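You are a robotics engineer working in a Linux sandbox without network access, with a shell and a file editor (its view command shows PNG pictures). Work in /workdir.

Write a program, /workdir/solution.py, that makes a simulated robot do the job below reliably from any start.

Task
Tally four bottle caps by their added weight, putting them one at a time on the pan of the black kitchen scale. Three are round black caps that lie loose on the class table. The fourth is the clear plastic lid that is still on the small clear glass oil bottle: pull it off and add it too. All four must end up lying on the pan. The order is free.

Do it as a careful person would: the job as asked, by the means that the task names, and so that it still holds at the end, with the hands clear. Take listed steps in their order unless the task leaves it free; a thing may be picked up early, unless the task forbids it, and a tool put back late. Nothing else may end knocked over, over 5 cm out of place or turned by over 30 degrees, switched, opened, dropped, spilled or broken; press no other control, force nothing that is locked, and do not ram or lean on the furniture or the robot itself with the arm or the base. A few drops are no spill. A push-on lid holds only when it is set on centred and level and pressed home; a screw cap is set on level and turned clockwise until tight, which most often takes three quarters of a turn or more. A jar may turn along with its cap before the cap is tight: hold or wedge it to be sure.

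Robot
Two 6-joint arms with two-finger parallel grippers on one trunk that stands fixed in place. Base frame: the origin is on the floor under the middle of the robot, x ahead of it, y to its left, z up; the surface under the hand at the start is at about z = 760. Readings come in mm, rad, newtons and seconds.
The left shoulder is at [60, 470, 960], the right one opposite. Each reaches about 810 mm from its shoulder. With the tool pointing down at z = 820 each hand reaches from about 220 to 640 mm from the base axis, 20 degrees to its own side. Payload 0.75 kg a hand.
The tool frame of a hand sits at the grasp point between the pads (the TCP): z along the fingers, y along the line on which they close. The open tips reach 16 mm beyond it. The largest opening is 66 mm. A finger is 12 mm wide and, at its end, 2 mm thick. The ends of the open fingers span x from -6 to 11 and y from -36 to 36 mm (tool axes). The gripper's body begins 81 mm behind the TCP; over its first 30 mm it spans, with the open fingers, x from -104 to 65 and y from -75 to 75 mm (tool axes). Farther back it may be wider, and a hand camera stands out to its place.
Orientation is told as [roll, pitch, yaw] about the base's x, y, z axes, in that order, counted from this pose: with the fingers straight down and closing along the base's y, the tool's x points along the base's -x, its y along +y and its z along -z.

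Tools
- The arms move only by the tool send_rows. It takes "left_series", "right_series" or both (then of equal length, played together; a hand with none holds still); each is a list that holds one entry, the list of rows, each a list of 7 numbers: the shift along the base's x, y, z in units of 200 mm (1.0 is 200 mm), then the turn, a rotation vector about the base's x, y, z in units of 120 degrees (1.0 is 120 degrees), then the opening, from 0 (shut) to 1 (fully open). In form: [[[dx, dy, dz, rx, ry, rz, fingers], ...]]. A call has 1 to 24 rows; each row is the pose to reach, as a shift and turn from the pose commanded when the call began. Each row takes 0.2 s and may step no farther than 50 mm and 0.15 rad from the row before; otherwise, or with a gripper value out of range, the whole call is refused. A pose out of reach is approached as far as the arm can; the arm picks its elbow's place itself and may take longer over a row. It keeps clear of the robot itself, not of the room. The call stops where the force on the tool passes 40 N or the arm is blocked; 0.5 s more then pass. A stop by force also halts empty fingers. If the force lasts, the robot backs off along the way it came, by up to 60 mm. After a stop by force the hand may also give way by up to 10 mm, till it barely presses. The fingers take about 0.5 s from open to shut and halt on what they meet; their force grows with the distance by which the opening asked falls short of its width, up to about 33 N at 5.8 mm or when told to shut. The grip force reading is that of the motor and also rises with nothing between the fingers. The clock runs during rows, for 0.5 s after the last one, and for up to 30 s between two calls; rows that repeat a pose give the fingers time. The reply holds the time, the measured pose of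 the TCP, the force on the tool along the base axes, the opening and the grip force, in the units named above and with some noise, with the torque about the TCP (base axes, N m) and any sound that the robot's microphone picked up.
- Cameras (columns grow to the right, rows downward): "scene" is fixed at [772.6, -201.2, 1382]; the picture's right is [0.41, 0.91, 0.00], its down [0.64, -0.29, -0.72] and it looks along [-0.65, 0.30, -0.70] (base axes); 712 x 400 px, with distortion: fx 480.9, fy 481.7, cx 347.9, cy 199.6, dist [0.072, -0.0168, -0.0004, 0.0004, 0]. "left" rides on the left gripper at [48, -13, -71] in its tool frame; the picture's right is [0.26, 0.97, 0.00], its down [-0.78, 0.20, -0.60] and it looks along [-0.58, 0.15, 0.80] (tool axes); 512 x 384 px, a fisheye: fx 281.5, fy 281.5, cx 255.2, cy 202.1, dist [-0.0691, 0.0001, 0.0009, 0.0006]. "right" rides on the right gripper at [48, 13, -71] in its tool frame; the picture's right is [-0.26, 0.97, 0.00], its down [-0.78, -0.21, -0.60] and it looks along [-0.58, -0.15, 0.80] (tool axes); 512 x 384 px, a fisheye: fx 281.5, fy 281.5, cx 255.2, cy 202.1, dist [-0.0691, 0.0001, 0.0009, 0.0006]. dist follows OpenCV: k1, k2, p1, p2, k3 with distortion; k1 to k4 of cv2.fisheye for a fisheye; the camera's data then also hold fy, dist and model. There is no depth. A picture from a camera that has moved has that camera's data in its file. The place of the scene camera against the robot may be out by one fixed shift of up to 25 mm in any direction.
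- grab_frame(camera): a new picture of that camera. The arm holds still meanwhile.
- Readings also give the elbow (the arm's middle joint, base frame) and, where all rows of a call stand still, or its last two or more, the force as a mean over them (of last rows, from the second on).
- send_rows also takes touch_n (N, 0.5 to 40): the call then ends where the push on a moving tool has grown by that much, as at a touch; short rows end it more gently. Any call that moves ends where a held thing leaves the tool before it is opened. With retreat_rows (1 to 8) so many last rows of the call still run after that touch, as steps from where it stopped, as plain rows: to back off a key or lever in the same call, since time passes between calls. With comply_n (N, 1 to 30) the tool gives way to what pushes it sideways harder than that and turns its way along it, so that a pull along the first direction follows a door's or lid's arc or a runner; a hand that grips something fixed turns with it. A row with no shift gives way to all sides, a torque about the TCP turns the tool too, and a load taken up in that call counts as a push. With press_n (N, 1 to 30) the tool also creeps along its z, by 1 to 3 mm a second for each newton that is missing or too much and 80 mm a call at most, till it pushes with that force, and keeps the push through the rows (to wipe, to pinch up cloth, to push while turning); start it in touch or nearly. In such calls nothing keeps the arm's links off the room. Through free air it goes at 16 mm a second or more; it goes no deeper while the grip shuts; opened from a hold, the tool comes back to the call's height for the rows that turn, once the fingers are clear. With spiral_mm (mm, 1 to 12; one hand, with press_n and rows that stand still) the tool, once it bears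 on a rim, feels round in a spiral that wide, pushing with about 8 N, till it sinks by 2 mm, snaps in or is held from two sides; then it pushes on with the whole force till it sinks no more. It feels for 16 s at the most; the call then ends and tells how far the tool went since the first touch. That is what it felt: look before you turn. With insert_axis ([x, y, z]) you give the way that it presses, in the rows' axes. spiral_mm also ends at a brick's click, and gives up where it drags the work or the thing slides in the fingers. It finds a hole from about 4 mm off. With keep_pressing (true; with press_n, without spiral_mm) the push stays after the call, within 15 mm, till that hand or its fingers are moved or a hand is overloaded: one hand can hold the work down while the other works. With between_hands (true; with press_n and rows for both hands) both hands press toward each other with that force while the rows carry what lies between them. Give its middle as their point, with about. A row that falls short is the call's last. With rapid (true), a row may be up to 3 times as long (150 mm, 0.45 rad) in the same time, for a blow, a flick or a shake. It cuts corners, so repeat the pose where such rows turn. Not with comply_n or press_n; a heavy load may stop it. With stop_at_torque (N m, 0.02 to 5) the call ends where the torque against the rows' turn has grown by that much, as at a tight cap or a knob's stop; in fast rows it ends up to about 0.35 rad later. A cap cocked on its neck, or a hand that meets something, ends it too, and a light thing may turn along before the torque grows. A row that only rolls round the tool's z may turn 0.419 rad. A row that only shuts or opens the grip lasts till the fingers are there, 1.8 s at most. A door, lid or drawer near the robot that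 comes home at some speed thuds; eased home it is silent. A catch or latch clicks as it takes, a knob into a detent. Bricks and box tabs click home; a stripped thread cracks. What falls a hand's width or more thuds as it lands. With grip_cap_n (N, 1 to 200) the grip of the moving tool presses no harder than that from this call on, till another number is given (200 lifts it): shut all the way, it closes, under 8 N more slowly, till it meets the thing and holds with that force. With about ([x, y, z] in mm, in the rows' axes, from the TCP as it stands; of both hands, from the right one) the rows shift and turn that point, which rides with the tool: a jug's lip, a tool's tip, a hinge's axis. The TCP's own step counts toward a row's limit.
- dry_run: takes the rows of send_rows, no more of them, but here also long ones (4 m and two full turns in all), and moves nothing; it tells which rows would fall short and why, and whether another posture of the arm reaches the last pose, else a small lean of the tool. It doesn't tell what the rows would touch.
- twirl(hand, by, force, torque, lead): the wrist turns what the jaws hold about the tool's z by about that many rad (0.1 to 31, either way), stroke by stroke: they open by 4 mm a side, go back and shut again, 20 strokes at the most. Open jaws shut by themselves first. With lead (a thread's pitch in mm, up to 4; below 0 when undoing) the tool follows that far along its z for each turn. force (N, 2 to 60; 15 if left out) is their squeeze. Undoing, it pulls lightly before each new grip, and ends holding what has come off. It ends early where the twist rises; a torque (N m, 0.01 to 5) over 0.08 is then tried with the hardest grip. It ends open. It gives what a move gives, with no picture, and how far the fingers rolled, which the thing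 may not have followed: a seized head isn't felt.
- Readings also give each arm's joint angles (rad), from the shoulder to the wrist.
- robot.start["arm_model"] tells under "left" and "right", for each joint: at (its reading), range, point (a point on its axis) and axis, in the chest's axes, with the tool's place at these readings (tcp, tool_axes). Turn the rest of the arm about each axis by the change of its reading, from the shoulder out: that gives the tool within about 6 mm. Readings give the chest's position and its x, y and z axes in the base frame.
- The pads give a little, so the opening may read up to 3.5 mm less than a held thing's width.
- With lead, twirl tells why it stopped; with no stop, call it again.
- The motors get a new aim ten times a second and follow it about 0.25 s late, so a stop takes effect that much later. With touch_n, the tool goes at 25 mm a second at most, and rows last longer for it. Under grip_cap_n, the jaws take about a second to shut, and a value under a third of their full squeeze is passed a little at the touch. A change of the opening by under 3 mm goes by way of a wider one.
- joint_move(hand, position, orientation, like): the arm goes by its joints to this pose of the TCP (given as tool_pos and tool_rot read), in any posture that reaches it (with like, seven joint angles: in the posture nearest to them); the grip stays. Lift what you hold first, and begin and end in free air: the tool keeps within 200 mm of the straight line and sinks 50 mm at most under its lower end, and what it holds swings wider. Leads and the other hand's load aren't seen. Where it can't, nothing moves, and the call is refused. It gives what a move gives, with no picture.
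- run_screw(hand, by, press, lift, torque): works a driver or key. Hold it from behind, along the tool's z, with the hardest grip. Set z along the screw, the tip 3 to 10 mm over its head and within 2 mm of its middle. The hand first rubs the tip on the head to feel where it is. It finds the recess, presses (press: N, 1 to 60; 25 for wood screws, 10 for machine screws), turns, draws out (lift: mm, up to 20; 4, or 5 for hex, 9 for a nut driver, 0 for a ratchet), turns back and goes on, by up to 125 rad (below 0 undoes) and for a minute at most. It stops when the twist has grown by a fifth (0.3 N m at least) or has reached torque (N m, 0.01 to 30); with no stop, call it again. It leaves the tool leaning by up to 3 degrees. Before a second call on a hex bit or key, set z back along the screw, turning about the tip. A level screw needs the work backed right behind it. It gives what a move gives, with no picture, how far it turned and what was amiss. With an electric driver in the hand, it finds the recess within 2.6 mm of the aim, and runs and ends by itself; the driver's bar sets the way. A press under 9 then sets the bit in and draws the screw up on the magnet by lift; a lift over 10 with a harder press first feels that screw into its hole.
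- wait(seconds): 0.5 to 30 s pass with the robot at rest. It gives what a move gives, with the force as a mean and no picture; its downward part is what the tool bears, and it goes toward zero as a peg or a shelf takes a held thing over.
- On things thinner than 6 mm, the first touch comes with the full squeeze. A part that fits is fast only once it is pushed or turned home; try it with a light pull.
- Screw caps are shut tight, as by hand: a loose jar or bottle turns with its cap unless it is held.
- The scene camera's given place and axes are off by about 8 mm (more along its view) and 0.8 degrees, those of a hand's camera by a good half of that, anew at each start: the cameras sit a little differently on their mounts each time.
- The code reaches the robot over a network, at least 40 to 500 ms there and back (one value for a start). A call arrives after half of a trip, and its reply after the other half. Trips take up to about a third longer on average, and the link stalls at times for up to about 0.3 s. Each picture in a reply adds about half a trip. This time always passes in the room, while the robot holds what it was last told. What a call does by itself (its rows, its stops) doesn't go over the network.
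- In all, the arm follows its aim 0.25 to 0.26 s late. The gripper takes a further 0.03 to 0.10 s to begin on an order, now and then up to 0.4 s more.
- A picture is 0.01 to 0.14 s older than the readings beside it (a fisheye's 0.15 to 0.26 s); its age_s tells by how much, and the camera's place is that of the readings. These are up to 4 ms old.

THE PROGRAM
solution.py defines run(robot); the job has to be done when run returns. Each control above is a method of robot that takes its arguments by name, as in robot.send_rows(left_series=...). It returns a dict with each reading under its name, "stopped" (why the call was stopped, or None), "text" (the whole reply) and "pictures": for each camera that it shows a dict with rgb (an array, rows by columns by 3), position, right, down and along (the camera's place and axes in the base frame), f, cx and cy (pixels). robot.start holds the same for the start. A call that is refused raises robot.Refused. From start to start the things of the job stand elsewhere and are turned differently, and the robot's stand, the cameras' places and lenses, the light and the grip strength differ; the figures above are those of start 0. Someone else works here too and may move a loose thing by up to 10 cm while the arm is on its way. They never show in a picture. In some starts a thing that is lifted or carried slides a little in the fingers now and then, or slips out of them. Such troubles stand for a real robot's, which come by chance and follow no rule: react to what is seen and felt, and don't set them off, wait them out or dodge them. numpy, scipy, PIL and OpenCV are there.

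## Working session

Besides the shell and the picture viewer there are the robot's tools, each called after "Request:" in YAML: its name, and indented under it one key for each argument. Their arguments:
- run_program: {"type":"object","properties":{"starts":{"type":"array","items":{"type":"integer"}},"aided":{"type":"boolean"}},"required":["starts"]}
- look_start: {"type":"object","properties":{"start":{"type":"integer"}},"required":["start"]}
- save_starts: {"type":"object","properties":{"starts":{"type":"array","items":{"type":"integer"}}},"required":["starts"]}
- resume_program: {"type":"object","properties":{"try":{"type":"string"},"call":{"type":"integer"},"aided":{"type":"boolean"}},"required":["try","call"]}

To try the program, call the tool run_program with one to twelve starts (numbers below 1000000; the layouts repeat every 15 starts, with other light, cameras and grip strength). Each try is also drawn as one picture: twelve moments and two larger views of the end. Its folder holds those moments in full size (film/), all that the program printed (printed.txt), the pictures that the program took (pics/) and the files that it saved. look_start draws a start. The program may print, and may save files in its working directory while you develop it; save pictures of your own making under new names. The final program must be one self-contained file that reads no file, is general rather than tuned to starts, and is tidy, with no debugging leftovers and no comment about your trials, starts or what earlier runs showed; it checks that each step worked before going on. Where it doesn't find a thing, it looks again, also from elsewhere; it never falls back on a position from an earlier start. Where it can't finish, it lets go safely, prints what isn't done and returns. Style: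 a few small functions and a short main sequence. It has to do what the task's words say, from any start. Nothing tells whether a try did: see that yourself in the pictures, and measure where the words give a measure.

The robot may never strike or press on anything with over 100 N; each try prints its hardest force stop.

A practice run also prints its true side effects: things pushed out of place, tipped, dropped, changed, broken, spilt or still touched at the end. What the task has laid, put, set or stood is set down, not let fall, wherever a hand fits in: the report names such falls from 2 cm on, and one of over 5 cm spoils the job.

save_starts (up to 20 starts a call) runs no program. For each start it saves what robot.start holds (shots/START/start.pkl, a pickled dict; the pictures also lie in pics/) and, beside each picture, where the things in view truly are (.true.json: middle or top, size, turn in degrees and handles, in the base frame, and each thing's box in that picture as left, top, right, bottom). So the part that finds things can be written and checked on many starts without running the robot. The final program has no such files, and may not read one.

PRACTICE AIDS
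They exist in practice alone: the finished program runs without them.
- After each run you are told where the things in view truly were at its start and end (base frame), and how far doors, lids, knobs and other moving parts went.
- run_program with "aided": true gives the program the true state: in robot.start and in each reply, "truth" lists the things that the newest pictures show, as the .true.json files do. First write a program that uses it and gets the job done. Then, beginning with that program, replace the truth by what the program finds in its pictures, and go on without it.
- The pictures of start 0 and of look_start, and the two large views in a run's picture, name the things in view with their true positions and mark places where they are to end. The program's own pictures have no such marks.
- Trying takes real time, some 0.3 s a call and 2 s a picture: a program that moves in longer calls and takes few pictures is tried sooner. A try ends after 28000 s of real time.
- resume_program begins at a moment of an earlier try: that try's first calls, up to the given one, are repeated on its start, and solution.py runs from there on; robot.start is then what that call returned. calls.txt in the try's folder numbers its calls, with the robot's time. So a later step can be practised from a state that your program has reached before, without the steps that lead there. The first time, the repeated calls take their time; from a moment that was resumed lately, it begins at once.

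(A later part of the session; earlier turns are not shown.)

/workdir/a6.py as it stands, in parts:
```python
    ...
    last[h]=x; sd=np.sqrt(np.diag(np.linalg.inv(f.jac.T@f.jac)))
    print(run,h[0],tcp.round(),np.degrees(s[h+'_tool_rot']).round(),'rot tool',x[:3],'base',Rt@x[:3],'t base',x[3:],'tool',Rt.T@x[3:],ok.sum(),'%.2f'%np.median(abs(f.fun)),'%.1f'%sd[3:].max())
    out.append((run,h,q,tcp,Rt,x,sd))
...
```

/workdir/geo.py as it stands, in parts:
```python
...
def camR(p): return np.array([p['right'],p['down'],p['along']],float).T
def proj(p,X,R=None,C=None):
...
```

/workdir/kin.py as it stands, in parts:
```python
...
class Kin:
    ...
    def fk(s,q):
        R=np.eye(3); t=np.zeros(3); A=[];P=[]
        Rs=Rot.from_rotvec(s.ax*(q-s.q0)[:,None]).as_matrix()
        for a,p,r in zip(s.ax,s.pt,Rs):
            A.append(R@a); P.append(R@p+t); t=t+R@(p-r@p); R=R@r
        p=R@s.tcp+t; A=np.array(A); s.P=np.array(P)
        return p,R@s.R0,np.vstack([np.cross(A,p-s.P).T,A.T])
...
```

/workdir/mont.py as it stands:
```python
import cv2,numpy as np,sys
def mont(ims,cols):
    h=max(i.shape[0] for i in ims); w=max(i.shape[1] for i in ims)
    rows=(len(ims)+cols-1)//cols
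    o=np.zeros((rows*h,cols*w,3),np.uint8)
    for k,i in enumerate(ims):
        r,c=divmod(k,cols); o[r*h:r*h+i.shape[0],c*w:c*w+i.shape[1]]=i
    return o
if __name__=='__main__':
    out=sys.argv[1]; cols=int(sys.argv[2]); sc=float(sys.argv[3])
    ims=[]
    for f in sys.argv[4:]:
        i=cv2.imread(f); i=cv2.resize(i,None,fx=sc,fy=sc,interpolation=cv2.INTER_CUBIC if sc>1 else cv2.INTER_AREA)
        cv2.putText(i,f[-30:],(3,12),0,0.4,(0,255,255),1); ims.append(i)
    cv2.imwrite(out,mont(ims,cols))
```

View /workdir/v/a.png

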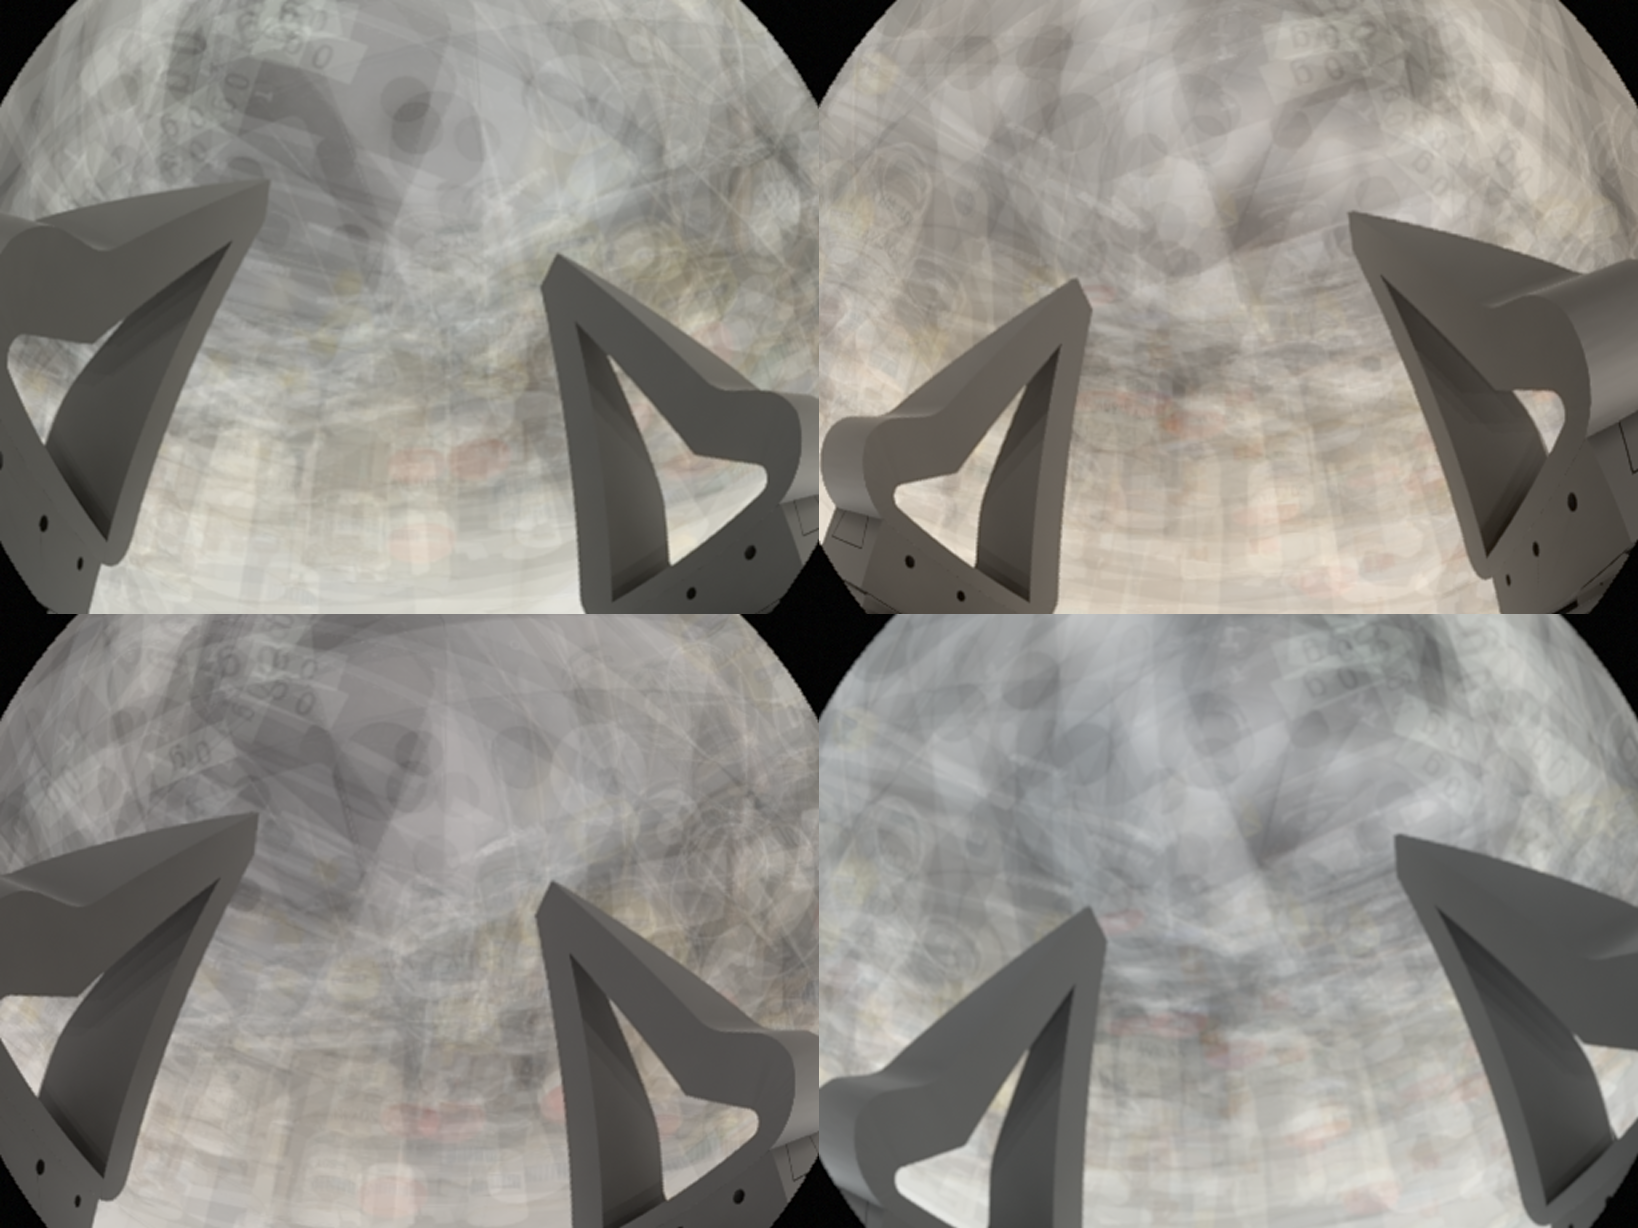

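```bash
cd /workdir && cat > b1.py <<'E'
import pickle,cv2; from geo import *; from mont import mont; from kin import *
ims=[]
for run in('007_start0','007_start5','007_start11'):
  st,log=pickle.load(open(f'runs/{run}/log.pkl','rb'))
  for h in('left','right'):
    m=np.mean([r['pictures'][h]['rgb'].mean(2) for t,c,r,s in log if c==h],0).astype('f4')
    p=st['pictures'][h]; K=Kin(st,h); tcp,R,_=K.fk(K.q0)
    for y in(-33,33):
        Z,X=np.meshgrid(np.arange(30,-70,-.25),np.arange(-40,40,.25),indexing='ij')
        uv=proj(p,np.stack([X,0*X+y,Z],-1)@R.T+tcp).astype('f4'); im=cv2.remap(m,uv[...,0],uv[...,1],cv2.INTER_CUBIC)
        im=cv2.cvtColor((255*np.clip(im/160,0,1)**.6).astype('u1'),cv2.COLOR_GRAY2BGR); im[::40,::40]=(0,0,255); im[1::40,::40]=(0,0,255); im[120,::4]=(0,255,0); im[::4,160]=(0,255,0); ims.append(im)
cv2.imwrite('v/a.png',mont(ims,4))
E
python3 b1.py
```

```text
(no output)
```

View /workdir/v/a.png

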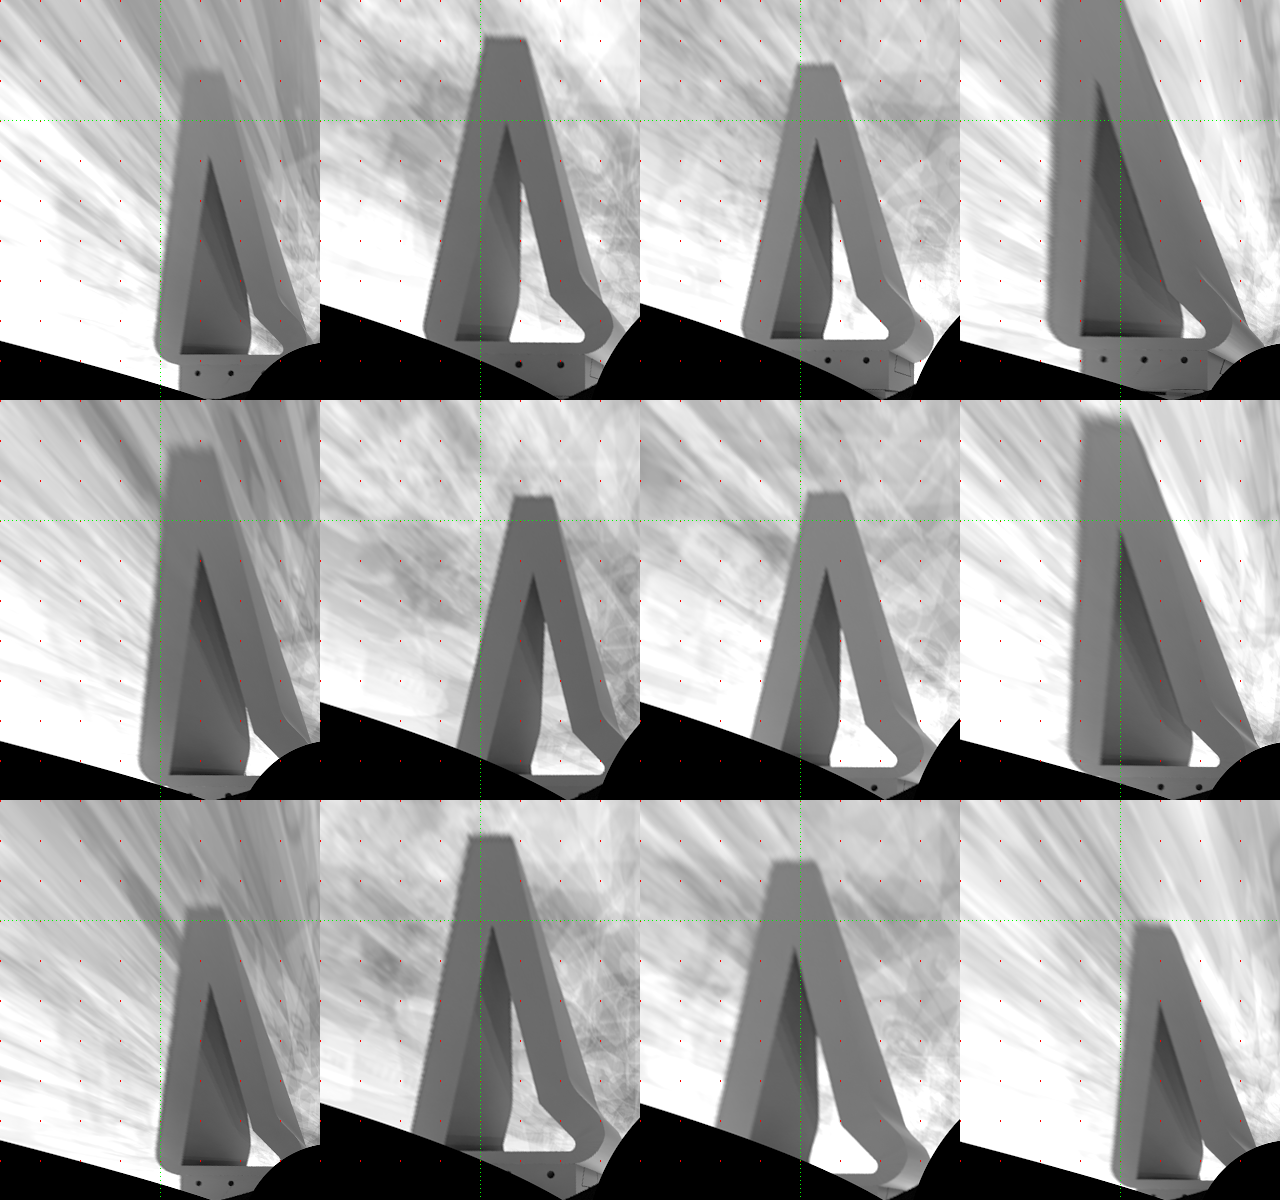

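```bash
cd /workdir && cat > b2.py <<'E'
import pickle,cv2; from geo import *; from kin import *
np.set_printoptions(precision=1,suppress=True,linewidth=170)
st,log=pickle.load(open(f'runs/007_start0/log.pkl','rb')); n=(np.nan,np.nan)
D=[('left',(0,0),[(270,181),(266,222),(233,240),(108,543),(93,343),(80,563),(43,523)],[(558,254),(541,288),(576,320),(612,601),(696,455),(691,593),(750,552)]),
('right',(819,0),[(1077,278),(1092,311),(1060,344),(1030,602),(958,472),(961,596),(910,561)],[(1349,212),(1353,250),(1381,274),(1487,556),(1496,390),(1536,549),(1572,502)]),
('left',(0,614),[(258,813),(254,855),(220,878),(104,1178),(76,995),(77,1201),(40,1167)],[(552,881),(536,915),(570,953),n,(686,1094),n,n]),
('right',(819,614),[(1090,906),(1107,942),(1075,984),n,(965,1145),n,n],[(1395,835),(1399,877),(1436,904),(1547,1206),(1587,1043),n,n])]
cam={}
for h in('left','right'):
    p=st['pictures'][h]; K=Kin(st,h); tcp=np.array(st[h+'_tool_pos']); R=K.fk(K.q0)[1]; cam[h]=(p,(p['position']-tcp)@R,R.T@camR(p))
def res(x):
    X=x[:21].reshape(7,3); o=[[(X[0,1]-33)*10]]
    for (h,of,a,b),m in zip(D,x[21:].reshape(-1,6)):
        p,C,R=cam[h]; uv=proj(p,np.vstack([X*[1,-1,1],X]),Rot.from_rotvec(m[3:],degrees=True).as_matrix()@R,C+m[:3])
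        o+=[np.nan_to_num(uv-((np.array(a+b)-of+.5)/1.6-.5)).ravel(),m/[3,3,3,.3,.3,.3]]
    return np.concatenate(o)
f=least_squares(res,np.r_[np.array([(11,33,16),(0,33,16),(6,33,-8),(-5,33,-57),(20,33,-47),(8,33,-62),(18,33,-62)]).ravel(),np.zeros(24)])
print(f.x[:21].reshape(7,3)); print(f.x[21:].reshape(-1,6)); print(np.std(f.fun))
L=pickle.load(open('runs/003_start4/log.pkl','rb')); print([(t,c) for t,c,r in L])
E
python3 b2.py; cat runs/003_start4/solution.py | tail -30
```

```text
[[  9.1  33.   15.1]
 [  0.   32.4  13.6]
 [  3.1  34.6  -2.7]
 [-18.7  41.3 -55. ]
 [ 10.3  39.9 -43. ]
 [  5.1  34.9 -64.2]
 [ 16.7  33.4 -64.8]]
[[-3.7 -3.  -1.6 -1.8 -0.6 -1.6]
 [ 1.8 -0.6 -6.  -1.2  1.3 -1.5]
 [-0.4 -0.7  0.9 -1.4 -0.5 -0.8]
 [ 2.4 -4.4  6.8 -0.1 -0.2  0.3]]
2.3532362202711163
[('', 'right'), ('', 'left'), ('', 'left'), ('', 'left'), ('', 'left'), ('', 'left'), ('', 'left'), ('', 'left'), ('', 'left'), ('', 'left'), ('', 'left'), ('', 'left'), ('', 'left'), ('', 'left'), ('', 'left'), ('', 'scene'), ('', 'left'), ('', 'left'), ('', 'left'), ('', 'scene')]
        rv=np.zeros(3) if R is None else Rot.from_matrix(R@s.rot(h).T).as_rotvec()
        s.rel(h,np.array(p)-s.pos(h),rv,**kw); s.show(h,'go '+str(np.round(p)))
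    def pic(s,c,tag=''):
        r=s.r.grab_frame(camera=c); s.log.append((tag,c,r)); return r['pictures'][c]
    def save(s): pickle.dump(s.log,open('log.pkl','wb'))
def things(tr,name):
    out=[]
    L=tr if isinstance(tr,list) else tr.get('things',None) or [t for v in tr.values() for t in (v if isinstance(v,list) else v['things'])]
    for t in L:
        c=t.get('centre',t.get('top'))
        if t['name']==name and c not in out: out.append(c)
    return [np.array(c) for c in out]
def run(robot):
    b=Bot(robot); print(str(b.truth)[:600]); print([a for a in dir(robot) if not a.startswith('_')])
    P=things(b.truth,'kitchen scale pan')[0]; L=things(b.truth,'plastic lid')[0]
    try:
        b.go('right',[330,-260,1000],rpy(0,0,0)); print(b.st['text'], list(b.st['pictures']))
        b.pic('right'); print(b.log[-1][2]['text'], list(b.log[-1][2]))
        for p,R in [((-50,20,190),(0,0,0)),((-50,20,120),(0,0,0)),((-50,120,120),(0,0,0)),((-48,120,60),(0,0,0)),((-48,120,30),(0,0,0))]:
            b.go('left',P+p,rpy(*R)); b.pic('left'); b.go('left',P+p,rpy(*R)); b.pic('left')
        for op in (0.7,0.4,0,1):
            b.rel('left',op=op,hold=1); b.show('left'); b.pic('left')
        b.pic('scene')
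        for d in [(1,0,0)]*5+[(-1,0,0)]*8+[(0,1,0)]*5+[(0,-1,0)]*8+[(0,0,1)]*8+[(0,0,-1)]*8:
            b.rel('left',np.array(d)*2); b.show('left',str(d))
        b.go('left',P+(-48,120,150),rpy(0,0,0))
        for z in (90,60,30):
            b.go('left',L+(0,0,z),rpy(0,0,0)); b.go('left',L+(0,0,z),rpy(0,0,0)); b.pic('left')
        b.pic('scene')
    finally: b.save()
```

```bash
cd /workdir && python3 - <<'E'
import pickle,cv2,numpy as np
from mont import mont
L=pickle.load(open('runs/003_start4/log.pkl','rb'))
ims=[cv2.resize((255*(L[i][2]['pictures']['left']['rgb'][...,::-1]/255)**.6).astype('u1'),None,fx=1.6,fy=1.6,interpolation=cv2.INTER_CUBIC) for i in(14,11,12,13)]
cv2.imwrite('v/a.png',mont(ims,2))
E
grep -n " w " runs/003_start4/printed.txt | sed -n 11,16p | cut -c1-170
```

```text
34:go [400. 150. 810.] t 24.6 left [400.3, 148.7, 809.0] [-0.1  0.  -0.2] F [3.4, -3.5, 6.1] w 66.0 0.0 None
35: t 27.0 left [400.1, 149.1, 807.3] [-0.1  0.  -0.2] F [5.8, -4.3, 4.5] w 46.1 0.0 None
36: t 29.5 left [399.3, 149.6, 806.5] [ 0.   0.1 -0.2] F [4.6, -4.5, 4.3] w 26.3 0.0 None
37: t 32.0 left [398.9, 150.0, 805.9] [ 0.   0.2 -0.2] F [-1.9, 1.7, 3.4] w 0.1 26.0 None
38: t 34.5 left [398.8, 150.2, 805.6] [ 0.   0.2 -0.2] F [-1.9, 1.7, 2.7] w 65.9 0.0 None
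39:(1, 0, 0) t 37.4 left [398.8, 150.4, 805.4] [ 0.1  0.2 -0.2] F [-8.7, 7.8, 1.3] w 65.9 0.0 None
```

View /workdir/v/a.png

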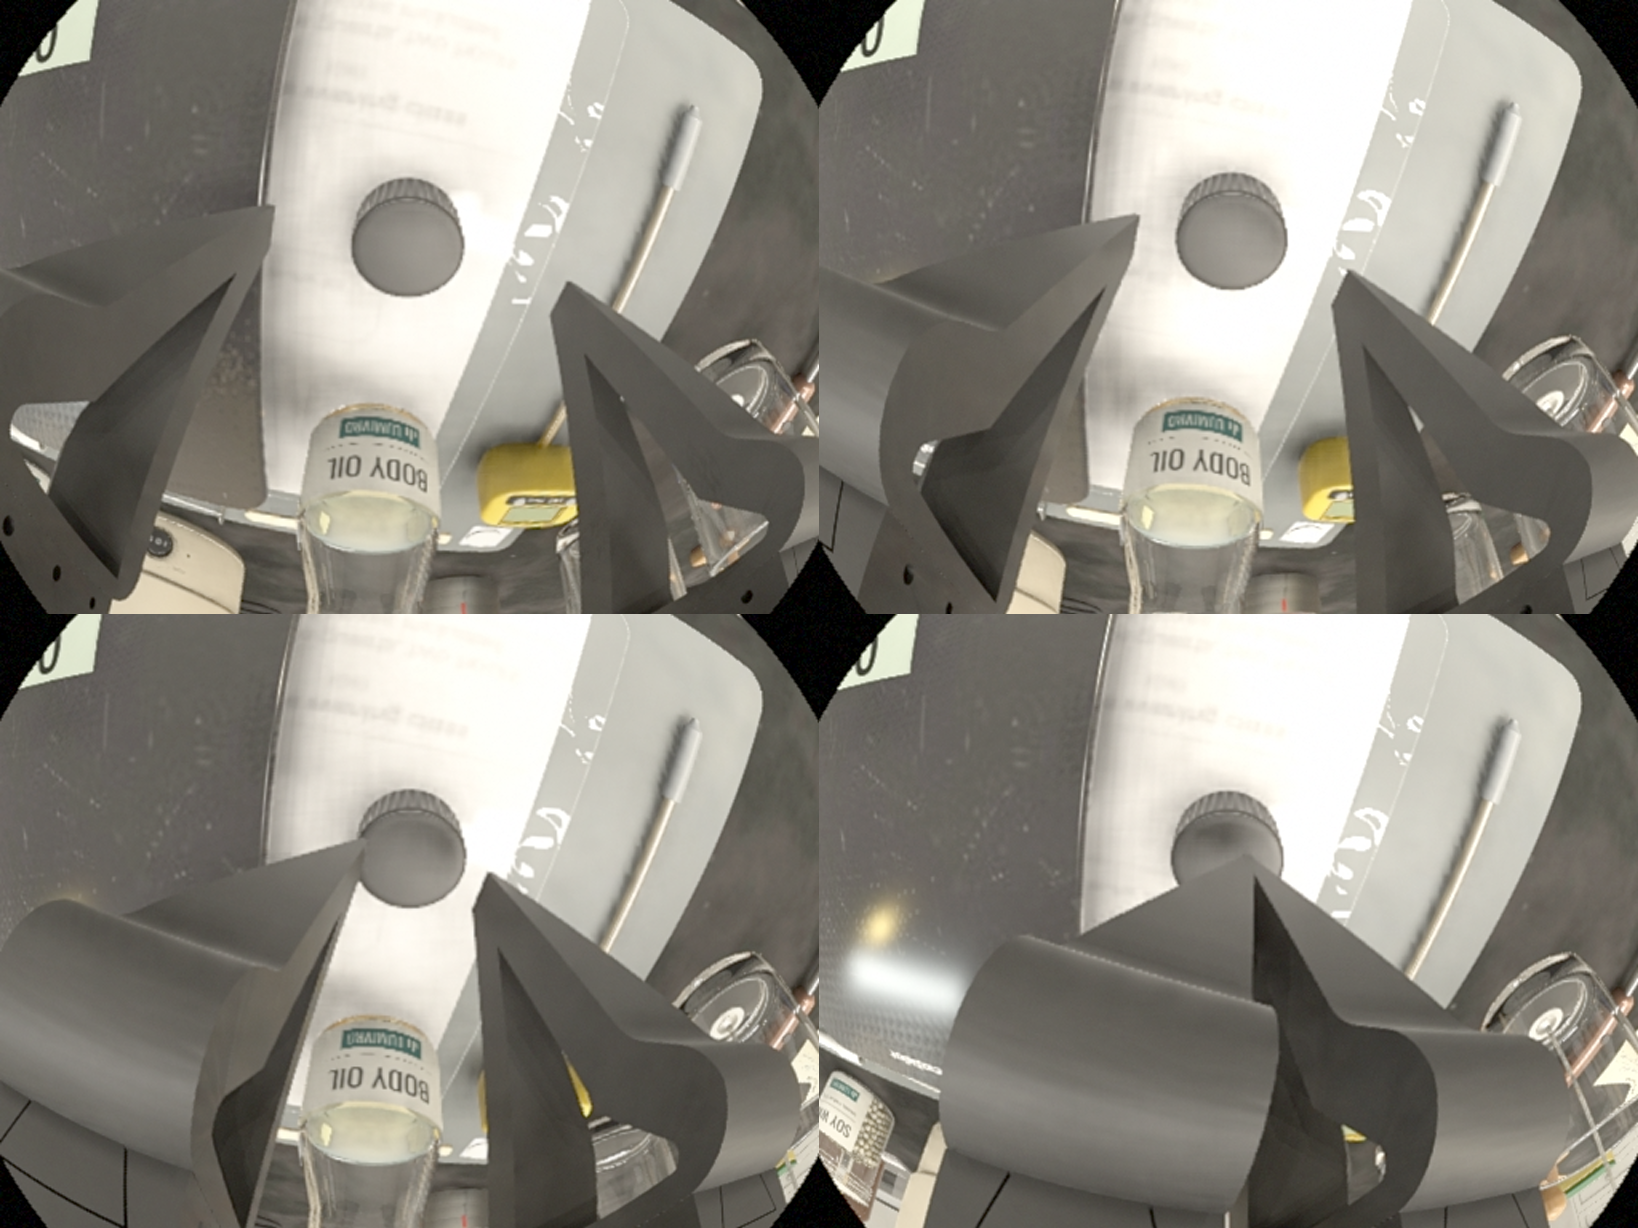

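```bash
cd /workdir && python3 - <<'E'
s=open('b2.py').read()
s=s[:s.index('def res')]+'''
D=[(*d,66,i) for i,d in enumerate(D)]+[
('left',(0,0),[(274,206),(271,241),(236,273),(116,577),(89,402),(92,603),(56,573)],[(568,282),(551,315),(585,350),n,(696,498),n,(747,597)],66,4),
('left',(819,0),[(1138,214),(1134,250),(1107,285),(997,602),(978,432),n,(955,606)],[(1348,270),(1333,303),(1363,342),n,(1472,510),n,(1526,608)],46.1,4),
('left',(0,614),[(365,840),n,(339,916),n,(245,1085),n,n],[(488,873),(473,909),(500,945),n,(598,1130),n,n],26.3,4),
('left',(819,614),[(1253,853)]+[n]*6,[(1253,853)]+[n]*6,0,4)]
def res(x,show=False):
    X=x[:21].reshape(7,3); A=x[21:24]; o=[A/10]; M=x[24:].reshape(-1,6)
    for (h,of,a,b,w,i) in D:
        m=M[i]; Y=X+[0,w/2-33,0]
        p,C,R=cam[h]; uv=proj(p,np.vstack([Y*[1,-1,1]+A*[1,0,1],Y]),Rot.from_rotvec(m[3:],degrees=True).as_matrix()@R,C+m[:3])
        e=np.nan_to_num(uv-((np.array(a+b)-of+.5)/1.6-.5)).ravel()
        if show: print(e)
        o+=[e,m/[3,3,3,.3,.3,.3]]
    return np.concatenate(o)
f=least_squares(res,np.r_[np.array([(11,33,16),(0,33,16),(6,33,-8),(-5,33,-57),(20,33,-47),(8,33,-62),(18,33,-62)]).ravel(),np.zeros(33)])
print(f.x[:24].reshape(8,3)); print(f.x[24:].reshape(-1,6)); print(np.std(f.fun)); res(f.x,1)
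'''
open('b3.py','w').write(s)
E
python3 b3.py
```

```text
[[  9.1  33.3  14.6]
 [ -0.6  33.1  14.5]
 [  2.2  35.5  -2.3]
 [-21.   42.9 -55.6]
 [  8.2  41.8 -43.5]
 [  3.1  36.5 -64.9]
 [ 14.5  36.  -65. ]
 [ -0.1   0.    0.2]]
[[-4.  -4.2 -2.6 -2.1 -0.5 -1.8]
 [ 1.8  0.6 -7.4 -0.9  1.4 -1.2]
 [-0.7 -2.  -0.3 -1.9 -0.3 -1. ]
 [ 2.2 -3.9  5.2  0.   0.2  0.3]
 [ 0.2 -2.5  1.3 -0.2 -0.2 -0.3]]
2.3632352227021394
[ 1.4 -1.7 -0.  -2.   1.2  0.7  3.   3.9  0.6 10.4  0.2 -1.2 -3.1 -7.7  0.8 -0.7  0.6 -1.3  0.5  0.8  0.1 -2.9 -0.8  2.4  1.4  0.2  0.3  1.8]
[-0.6 -0.9 -0.6 -1.5  0.3 -1.3 -0.5  0.9 -1.7 -0.6  0.5  2.2  0.2  1.2  0.3  1.1  0.4  0.9  1.6  0.   6.8 -3.4  9.3 -4.9 -5.7  1.8 -7.9  1.2]
[ 1.5 -1.   1.  -2.   1.8 -0.3  3.4  2.3  3.8  7.7 -1.3 -0.6 -5.1 -4.4  0.3  0.1 -0.3 -0.3 -0.3 -0.7  0.   0.  -0.8  1.2  0.   0.   0.   0. ]
[-0.3  0.4  0.1 -0.7 -0.1 -0.7  0.   0.  -0.3 -0.4  0.   0.   0.   0.   0.   0.3 -0.6 -0.5  0.2  1.1  0.8 -1.5  0.1  1.2  0.   0.   0.   0. ]
[-0.   1.1 -1.   4.5  0.   1.4  2.6  0.9  2.6  4.7 -3.5 -1.  -7.6 -4.4  0.2 -1.7 -0.1 -1.5 -0.2  0.8  0.   0.   0.6  0.3  0.   0.  -2.5  3.3]
[ 0.5  1.7 -1.3  4.4 -0.8  0.5 -1.6 -1.4  2.7  1.1  0.   0.   5.4  5.8  1.1 -1.  -0.   0.2  0.6  0.2  0.   0.   2.4 -5.7  0.   0.  -5.   8.2]
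[ 1.   0.5  0.   0.   0.3 -3.1  0.   0.   1.1 -8.9  0.   0.   0.   0.   1.1 -1.2  0.8 -0.9  0.5  0.9  0.   0.   5.2 -8.8  0.   0.   0.   0. ]
[-3.6  1.4  0.   0.   0.   0.   0.   0.   0.   0.   0.   0.   0.   0.  -1.8  1.9  0.   0.   0.   0.   0.   0.   0.   0.   0.   0.   0.   0. ]
```

```bash
cd /workdir && sed -i 's/m\/\[3,3,3,.3,.3,.3\]\]$/m\/[10,10,10,10,10,10]]/' b3.py && python3 b3.py
```

```text
[[ 11.2  33.   12.8]
 [  2.7  32.2  10.8]
 [  4.5  35.   -4.1]
 [-18.7  42.4 -56.2]
 [  9.1  42.7 -43.7]
 [  3.2  37.9 -65.2]
 [ 15.   37.6 -65.4]
 [ -2.2  -0.    1.1]]
[[-5.2 -8.6 -2.5 -3.8  0.  -5.2]
 [ 2.7 -0.  -8.1 -1.   1.7 -2.5]
 [-2.1 -6.5 -0.6 -3.7  0.5 -4.2]
 [ 2.8 -4.8  4.8 -0.1  0.2 -0.8]
 [ 0.5 -5.4  1.6 -1.2 -0.6 -2.8]]
1.9879253592324782
[ 1.3 -3.5 -0.5 -3.8  1.1 -1.6  0.8  4.4  0.8  8.2  0.2  0.4 -1.8 -5.5 -0.1  1.  -0.1 -0.  -0.3  2.3 -1.7 -3.5 -2.   3.6  1.5 -1.6  1.3 -0.2]
[-0.7  0.5 -1.9 -0.1 -0.2 -0.4 -2.1 -1.  -0.8 -1.   1.2  0.6  1.3 -0.1 -0.7  2.  -1.8  1.8  0.   1.   3.3 -1.8  9.8 -3.6 -4.2  1.6 -3.5  0.1]
[ 1.  -2.3  0.  -3.1  1.4 -2.1  1.8  3.4  4.1  5.5 -0.7  0.8 -3.5 -3.1 -0.8  1.2 -1.3  0.6 -1.1 -0.1  0.   0.  -0.9 -0.2  0.   0.   0.   0. ]
[-0.2  1.1 -0.8  0.5 -0.3 -0.2  0.   0.   1.1 -1.7  0.   0.   0.   0.   0.1 -0.4 -1.2 -0.6  0.2  0.9 -0.5 -0.4  1.8  0.6  0.   0.   0.   0. ]
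[-0.5 -0.1 -1.7  3.4 -0.6  0.3  1.5 -0.1  2.5  4.6 -3.5 -1.7 -6.4 -3.3 -0.  -1.1 -0.2 -1.  -0.7  1.7  0.   0.  -1.6  1.9  0.   0.  -3.6  3. ]
[ 0.3  1.5 -1.   4.4 -0.8  0.5 -1.8 -2.4  2.8  1.6  0.   0.   6.1  5.7  1.2 -1.3 -0.3 -0.2  0.4  0.4  0.   0.   2.1 -4.5  0.   0.  -2.7  6.9]
[ 0.9  1.3  0.   0.   0.5 -2.1  0.   0.   0.5 -8.   0.   0.   0.   0.   1.4 -2.4  0.  -2.2  0.5  0.3  0.   0.   7.4 -7.9  0.   0.   0.   0. ]
[-3.9  3.5  0.   0.   0.   0.   0.   0.   0.   0.   0.   0.   0.   0.  -1.6 -0.7  0.   0.   0.   0.   0.   0.   0.   0.   0.   0.   0.   0. ]
```

```bash
cd /workdir
cat > b4.py <<'E'
# fit finger edge lines (3D ends) + mount shift on many pictures
import pickle,cv2; from geo import *; from mont import mont; from kin import *
np.set_printoptions(precision=1,suppress=True,linewidth=170)
S=[]
def add(st,h,ims):
    p=st['pictures'][h]; tcp=np.array(st[h+'_tool_pos']); R=Rot.from_euler('xyz',st[h+'_tool_rot']).as_matrix()@np.diag([-1.,1,-1])
    g=np.log(np.mean([i.mean(2) for i in ims],0)+8).astype('f4'); S.append((p,(p['position']-tcp)@R,R.T@camR(p),cv2.GaussianBlur(g,(0,0),.8),h))
for run in('007_start0','007_start5','007_start11','006_start4','006_start6'):
    st,log=pickle.load(open(f'runs/{run}/log.pkl','rb'))
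    for h in('left','right'): add(st,h,[r['pictures'][h]['rgb'] for t,c,r,s in log if c==h and s[h+'_width']>65])
for i in range(20):
    st=pickle.load(open(f'shots/{i}/start.pkl','rb'))
    for h in('left','right'): add(st,h,[st['pictures'][h]['rgb']])
# a, b, bright side
E=np.array([[(-1.3,33.2,13),(-17,39,-25),(-1,0,0)],[(1,33,15),(8,33,15),(0,0,1)],[(10,36,13),(13,45,-10),(1,0,0)],[(1.4,35.7,-4.6),(-6,38,-21),(-1,0,0)],[(2.8,35.7,-4.4),(4,37,-13),(1,0,0)]],float)
NP=[16,4,10,8,5]
def model(E):
    X=np.vstack([np.linspace(a,b,n) for (a,b,_),n in zip(E,NP)]); N=np.repeat(E[:,2],NP,0); return np.vstack([X,X*[1,-1,1]]),np.vstack([N,N])
def samp(g,uv): s=uv.shape[:-1]; uv=uv.reshape(-1,s[-1],2).astype('f4'); return cv2.remap(g,uv,None,cv2.INTER_LINEAR).reshape(s)
def normals(pr,X,N,T):
    uv=pr(X); t=pr(X+T)-uv; n=np.stack([t[...,1],-t[...,0]],-1); n/=np.linalg.norm(n,axis=-1,keepdims=True); return uv,n*np.sign(((pr(X+N)-uv)*n).sum(-1,keepdims=True))
T=np.repeat(E[:,1]-E[:,0],NP,0)/20; T=np.vstack([T,T*[1,-1,1]])
G=np.stack(np.meshgrid(*[np.arange(-10,10.1,1)]*3),-1).reshape(-1,1,3)
for it in range(3):
  X,N=model(E); M=[];obs=[];sc=[]
  for p,C,R,g,h in S:
    uv,n=normals(lambda X:proj(p,X,R,C),X-G,N,T); c=np.tanh((samp(g,uv+2.5*n)-samp(g,uv-2.5*n))/.2).mean(1); m=G[c.argmax(),0]; sc.append(c.max())
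    uv,n=normals(lambda X:proj(p,X,R,C+m),X,N,T); s=np.arange(-5,5.1,.25); v=samp(g,uv[:,None]+n[:,None]*s[:,None]); d=v[:,8:]-v[:,:-8]; k=d.argmax(1)
    obs.append((uv+n*s[4:-4][k][:,None],n*((d.max(1)>.1)&(k>0)&(k<d.shape[1]-1))[:,None])); M.append(np.r_[m,0,0,0])
  def mk(x): F=E.copy(); F[:,:2]+=x[:30].reshape(5,2,3); return F
  def res(x):
    X,_=model(mk(x)); o=[x[:30]/2]
    for (p,C,R,g,h),(tg,n),m in zip(S,obs,x[30:].reshape(-1,6)):
        o+=[((proj(p,X,Rot.from_rotvec(m[3:],degrees=True).as_matrix()@R,C+m[:3])-tg)*n).sum(1),m/[20,20,20,2,2,2]]
    return np.concatenate(o)
  f=least_squares(res,np.r_[np.zeros(30),np.ravel(M)],loss='cauchy',f_scale=.7,max_nfev=8); E=mk(f.x); M=f.x[30:].reshape(-1,6)
  print(np.median(abs(f.fun[f.fun!=0])),np.round(sc,2).tolist())
print(E[:,:2].reshape(5,6)); print(M.reshape(-1,12)); print(M[10:].mean(0),M[10:].std(0))
E
time python3 b4.py
```

```text
0.24840780913515498 [0.8899999856948853, 0.9599999785423279, 0.8899999856948853, 0.9599999785423279, 0.8799999952316284, 0.949999988079071, 0.8899999856948853, 0.8899999856948853, 0.9300000071525574, 0.9399999976158142, 0.5699999928474426, 0.5199999809265137, 0.6000000238418579, 0.5699999928474426, 0.5799999833106995, 0.5600000023841858, 0.5199999809265137, 0.5799999833106995, 0.5299999713897705, 0.6299999952316284, 0.5199999809265137, 0.6000000238418579, 0.47999998927116394, 0.5699999928474426, 0.4699999988079071, 0.6000000238418579, 0.41999998688697815, 0.5299999713897705, 0.41999998688697815, 0.7200000286102295, 0.5, 0.6600000262260437, 0.5099999904632568, 0.6499999761581421, 0.5199999809265137, 0.7200000286102295, 0.46000000834465027, 0.5299999713897705, 0.4699999988079071, 0.5899999737739563, 0.5799999833106995, 0.6299999952316284, 0.5099999904632568, 0.6499999761581421, 0.5400000214576721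, 0.6200000047683716, 0.5, 0.5899999737739563, 0.5699999928474426, 0.6100000143051147]
0.3382258653483228 [0.9399999976158142, 0.9800000190734863, 0.9700000286102295, 0.9900000095367432, 0.949999988079071, 0.9800000190734863, 0.9599999785423279, 0.949999988079071, 0.9700000286102295, 0.9700000286102295, 0.5899999737739563, 0.5199999809265137, 0.6200000047683716, 0.6000000238418579, 0.6000000238418579, 0.5899999737739563, 0.5600000023841858, 0.6200000047683716, 0.5799999833106995, 0.6600000262260437, 0.5099999904632568, 0.6299999952316284, 0.5199999809265137, 0.6600000262260437, 0.47999998927116394, 0.5600000023841858, 0.4300000071525574, 0.5799999833106995, 0.4399999976158142, 0.7900000214576721, 0.5199999809265137, 0.7400000095367432, 0.550000011920929, 0.6499999761581421, 0.5400000214576721, 0.7400000095367432, 0.5, 0.6000000238418579, 0.5199999809265137, 0.6399999856948853, 0.6000000238418579, 0.6899999976158142, 0.5600000023841858, 0.699999988079071, 0.5699999928474426, 0.699999988079071, 0.5199999809265137, 0.550000011920929, 0.550000011920929, 0.6600000262260437]
0.30877292155344016 [0.9399999976158142, 0.9800000190734863, 0.9700000286102295, 0.9900000095367432, 0.949999988079071, 0.9800000190734863, 0.9599999785423279, 0.9599999785423279, 0.9700000286102295, 0.9700000286102295, 0.5799999833106995, 0.5299999713897705, 0.6200000047683716, 0.6200000047683716, 0.6200000047683716, 0.6000000238418579, 0.5799999833106995, 0.6299999952316284, 0.6100000143051147, 0.6700000166893005, 0.5099999904632568, 0.6399999856948853, 0.5199999809265137, 0.6600000262260437, 0.47999998927116394, 0.550000011920929, 0.44999998807907104, 0.5699999928474426, 0.41999998688697815, 0.7799999713897705, 0.5, 0.75, 0.5600000023841858, 0.6499999761581421, 0.5400000214576721, 0.7400000095367432, 0.49000000953674316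, 0.6299999952316284, 0.5299999713897705, 0.6700000166893005, 0.6000000238418579, 0.699999988079071, 0.5600000023841858, 0.7099999785423279, 0.5699999928474426, 0.7099999785423279, 0.5299999713897705, 0.5600000023841858, 0.550000011920929, 0.6600000262260437]
[[ -1.7  33.4  13.2 -16.3  37.5 -25.5]
 [  1.   32.9  15.3   8.   33.1  15.4]
 [  9.1  37.1  13.3  13.8  46.5  -9.3]
 [  1.5  35.4  -4.7  -4.7  37.1 -21.7]
 [  2.9  35.7  -4.4   4.5  36.6 -13. ]]
[[ -3.9   0.9  -3.1   0.1  -0.1  -0.4   3.7   3.8  -6.5  -0.    0.2  -0. ]
 [ -8.2  -1.9   5.9  -0.2  -0.1  -0.1   0.7   2.9   3.3  -0.1   0.    0. ]
 [ -1.3   3.   -0.4  -0.1   0.2   0.4   2.5  -3.2   5.7  -0.2   0.2   0.3]
 [ -0.9  -1.3   2.    0.5   0.1  -0.4  -2.8   1.   -0.9   0.4   0.2  -0.5]
 [  1.7   0.1  -0.4   0.2   0.2  -0.2   1.7  -1.   -6.5   0.1  -0.   -0.3]
 [ -4.    1.1  -4.8   0.1   0.2  -0.2  -1.2   5.    6.   -0.1  -0.2  -0.1]
 [  0.9   3.1  -5.    0.    0.   -0.2   2.9   1.9  -1.8   0.1   0.1  -0.1]
 [ -7.8   2.8   4.9  -0.    0.1   0.2   7.3   2.   -8.2  -0.    0.1   0.2]
 [ -1.   -0.   -0.3  -0.1  -0.3   0.   -5.8   1.1   0.7  -0.2  -0.    0.3]
 [ -0.7  -1.2   3.7  -0.    0.    0.1  -3.1   1.1   1.8   0.1  -0.3  -0.3]
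 [ -7.2  -2.    6.8  -0.1  -0.3   0.1   0.3   3.2   4.6  -0.2  -0.    0.3]
 [  1.3  -0.1   1.8   0.1   0.1  -0.1   0.9  -1.1  -6.    0.2  -0.1  -0.1]
 [  6.1   2.1  -9.   -0.    0.2  -0.2   3.8   3.   -8.7  -0.3   0.2   0.1]
 [  5.9   1.9 -10.1  -0.   -0.3   0.3   5.1   0.   -5.2  -0.   -0.1   0.2]
 [ -3.   -3.    1.8  -0.1  -0.1  -0.2  -1.2  -1.    2.2  -0.1   0.1  -0.1]
 [ -4.2   0.3   1.3  -0.1   0.1  -0.2  -3.1  -1.8   1.8   0.   -0.2  -0.1]
 [ -1.1   2.9   0.8  -0.1  -0.2   0.3   2.3  -3.    6.7  -0.1   0.1   0.3]
 [  1.1   2.9  -6.   -0.2   0.1   0.3   1.2   1.   -0.2   0.3   0.1  -0.1]
 [  8.    6.   -9.1   0.    0.    0.1   5.1  -0.9 -10.1  -0.2  -0.   -0. ]
 [ -0.1  -3.   -2.3  -0.1  -0.3   0.1   7.1   4.   -0.3  -0.   -0.2   0.2]
 [ -6.    3.1   3.9  -0.1  -0.1   0.    5.2   2.1  -5.1  -0.1  -0.1   0.1]
 [  1.9  -1.   -3.8  -0.1   0.1   0.3   4.1   1.1   2.7  -0.1  -0.3   0.2]
 [  8.    2.9  -3.1   0.   -0.1  -0.   -4.3  -1.2   1.1   0.4  -0.1  -0.3]
 [  6.3   2.8  -0.3  -0.    0.1   0.2   4.3   3.1  -4.3  -0.1   0.    0.4]
 [ -4.3   1.2   2.2  -0.2  -0.   -0.1   2.2  -2.9   2.7  -0.2  -0.    0. ]]
[ 0.8  1.  -1.1 -0.  -0.   0. ] [4.4 2.3 4.8 0.1 0.1 0.2]
real	0m38.462s
user	0m40.639s
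sys	0m2.420s
```

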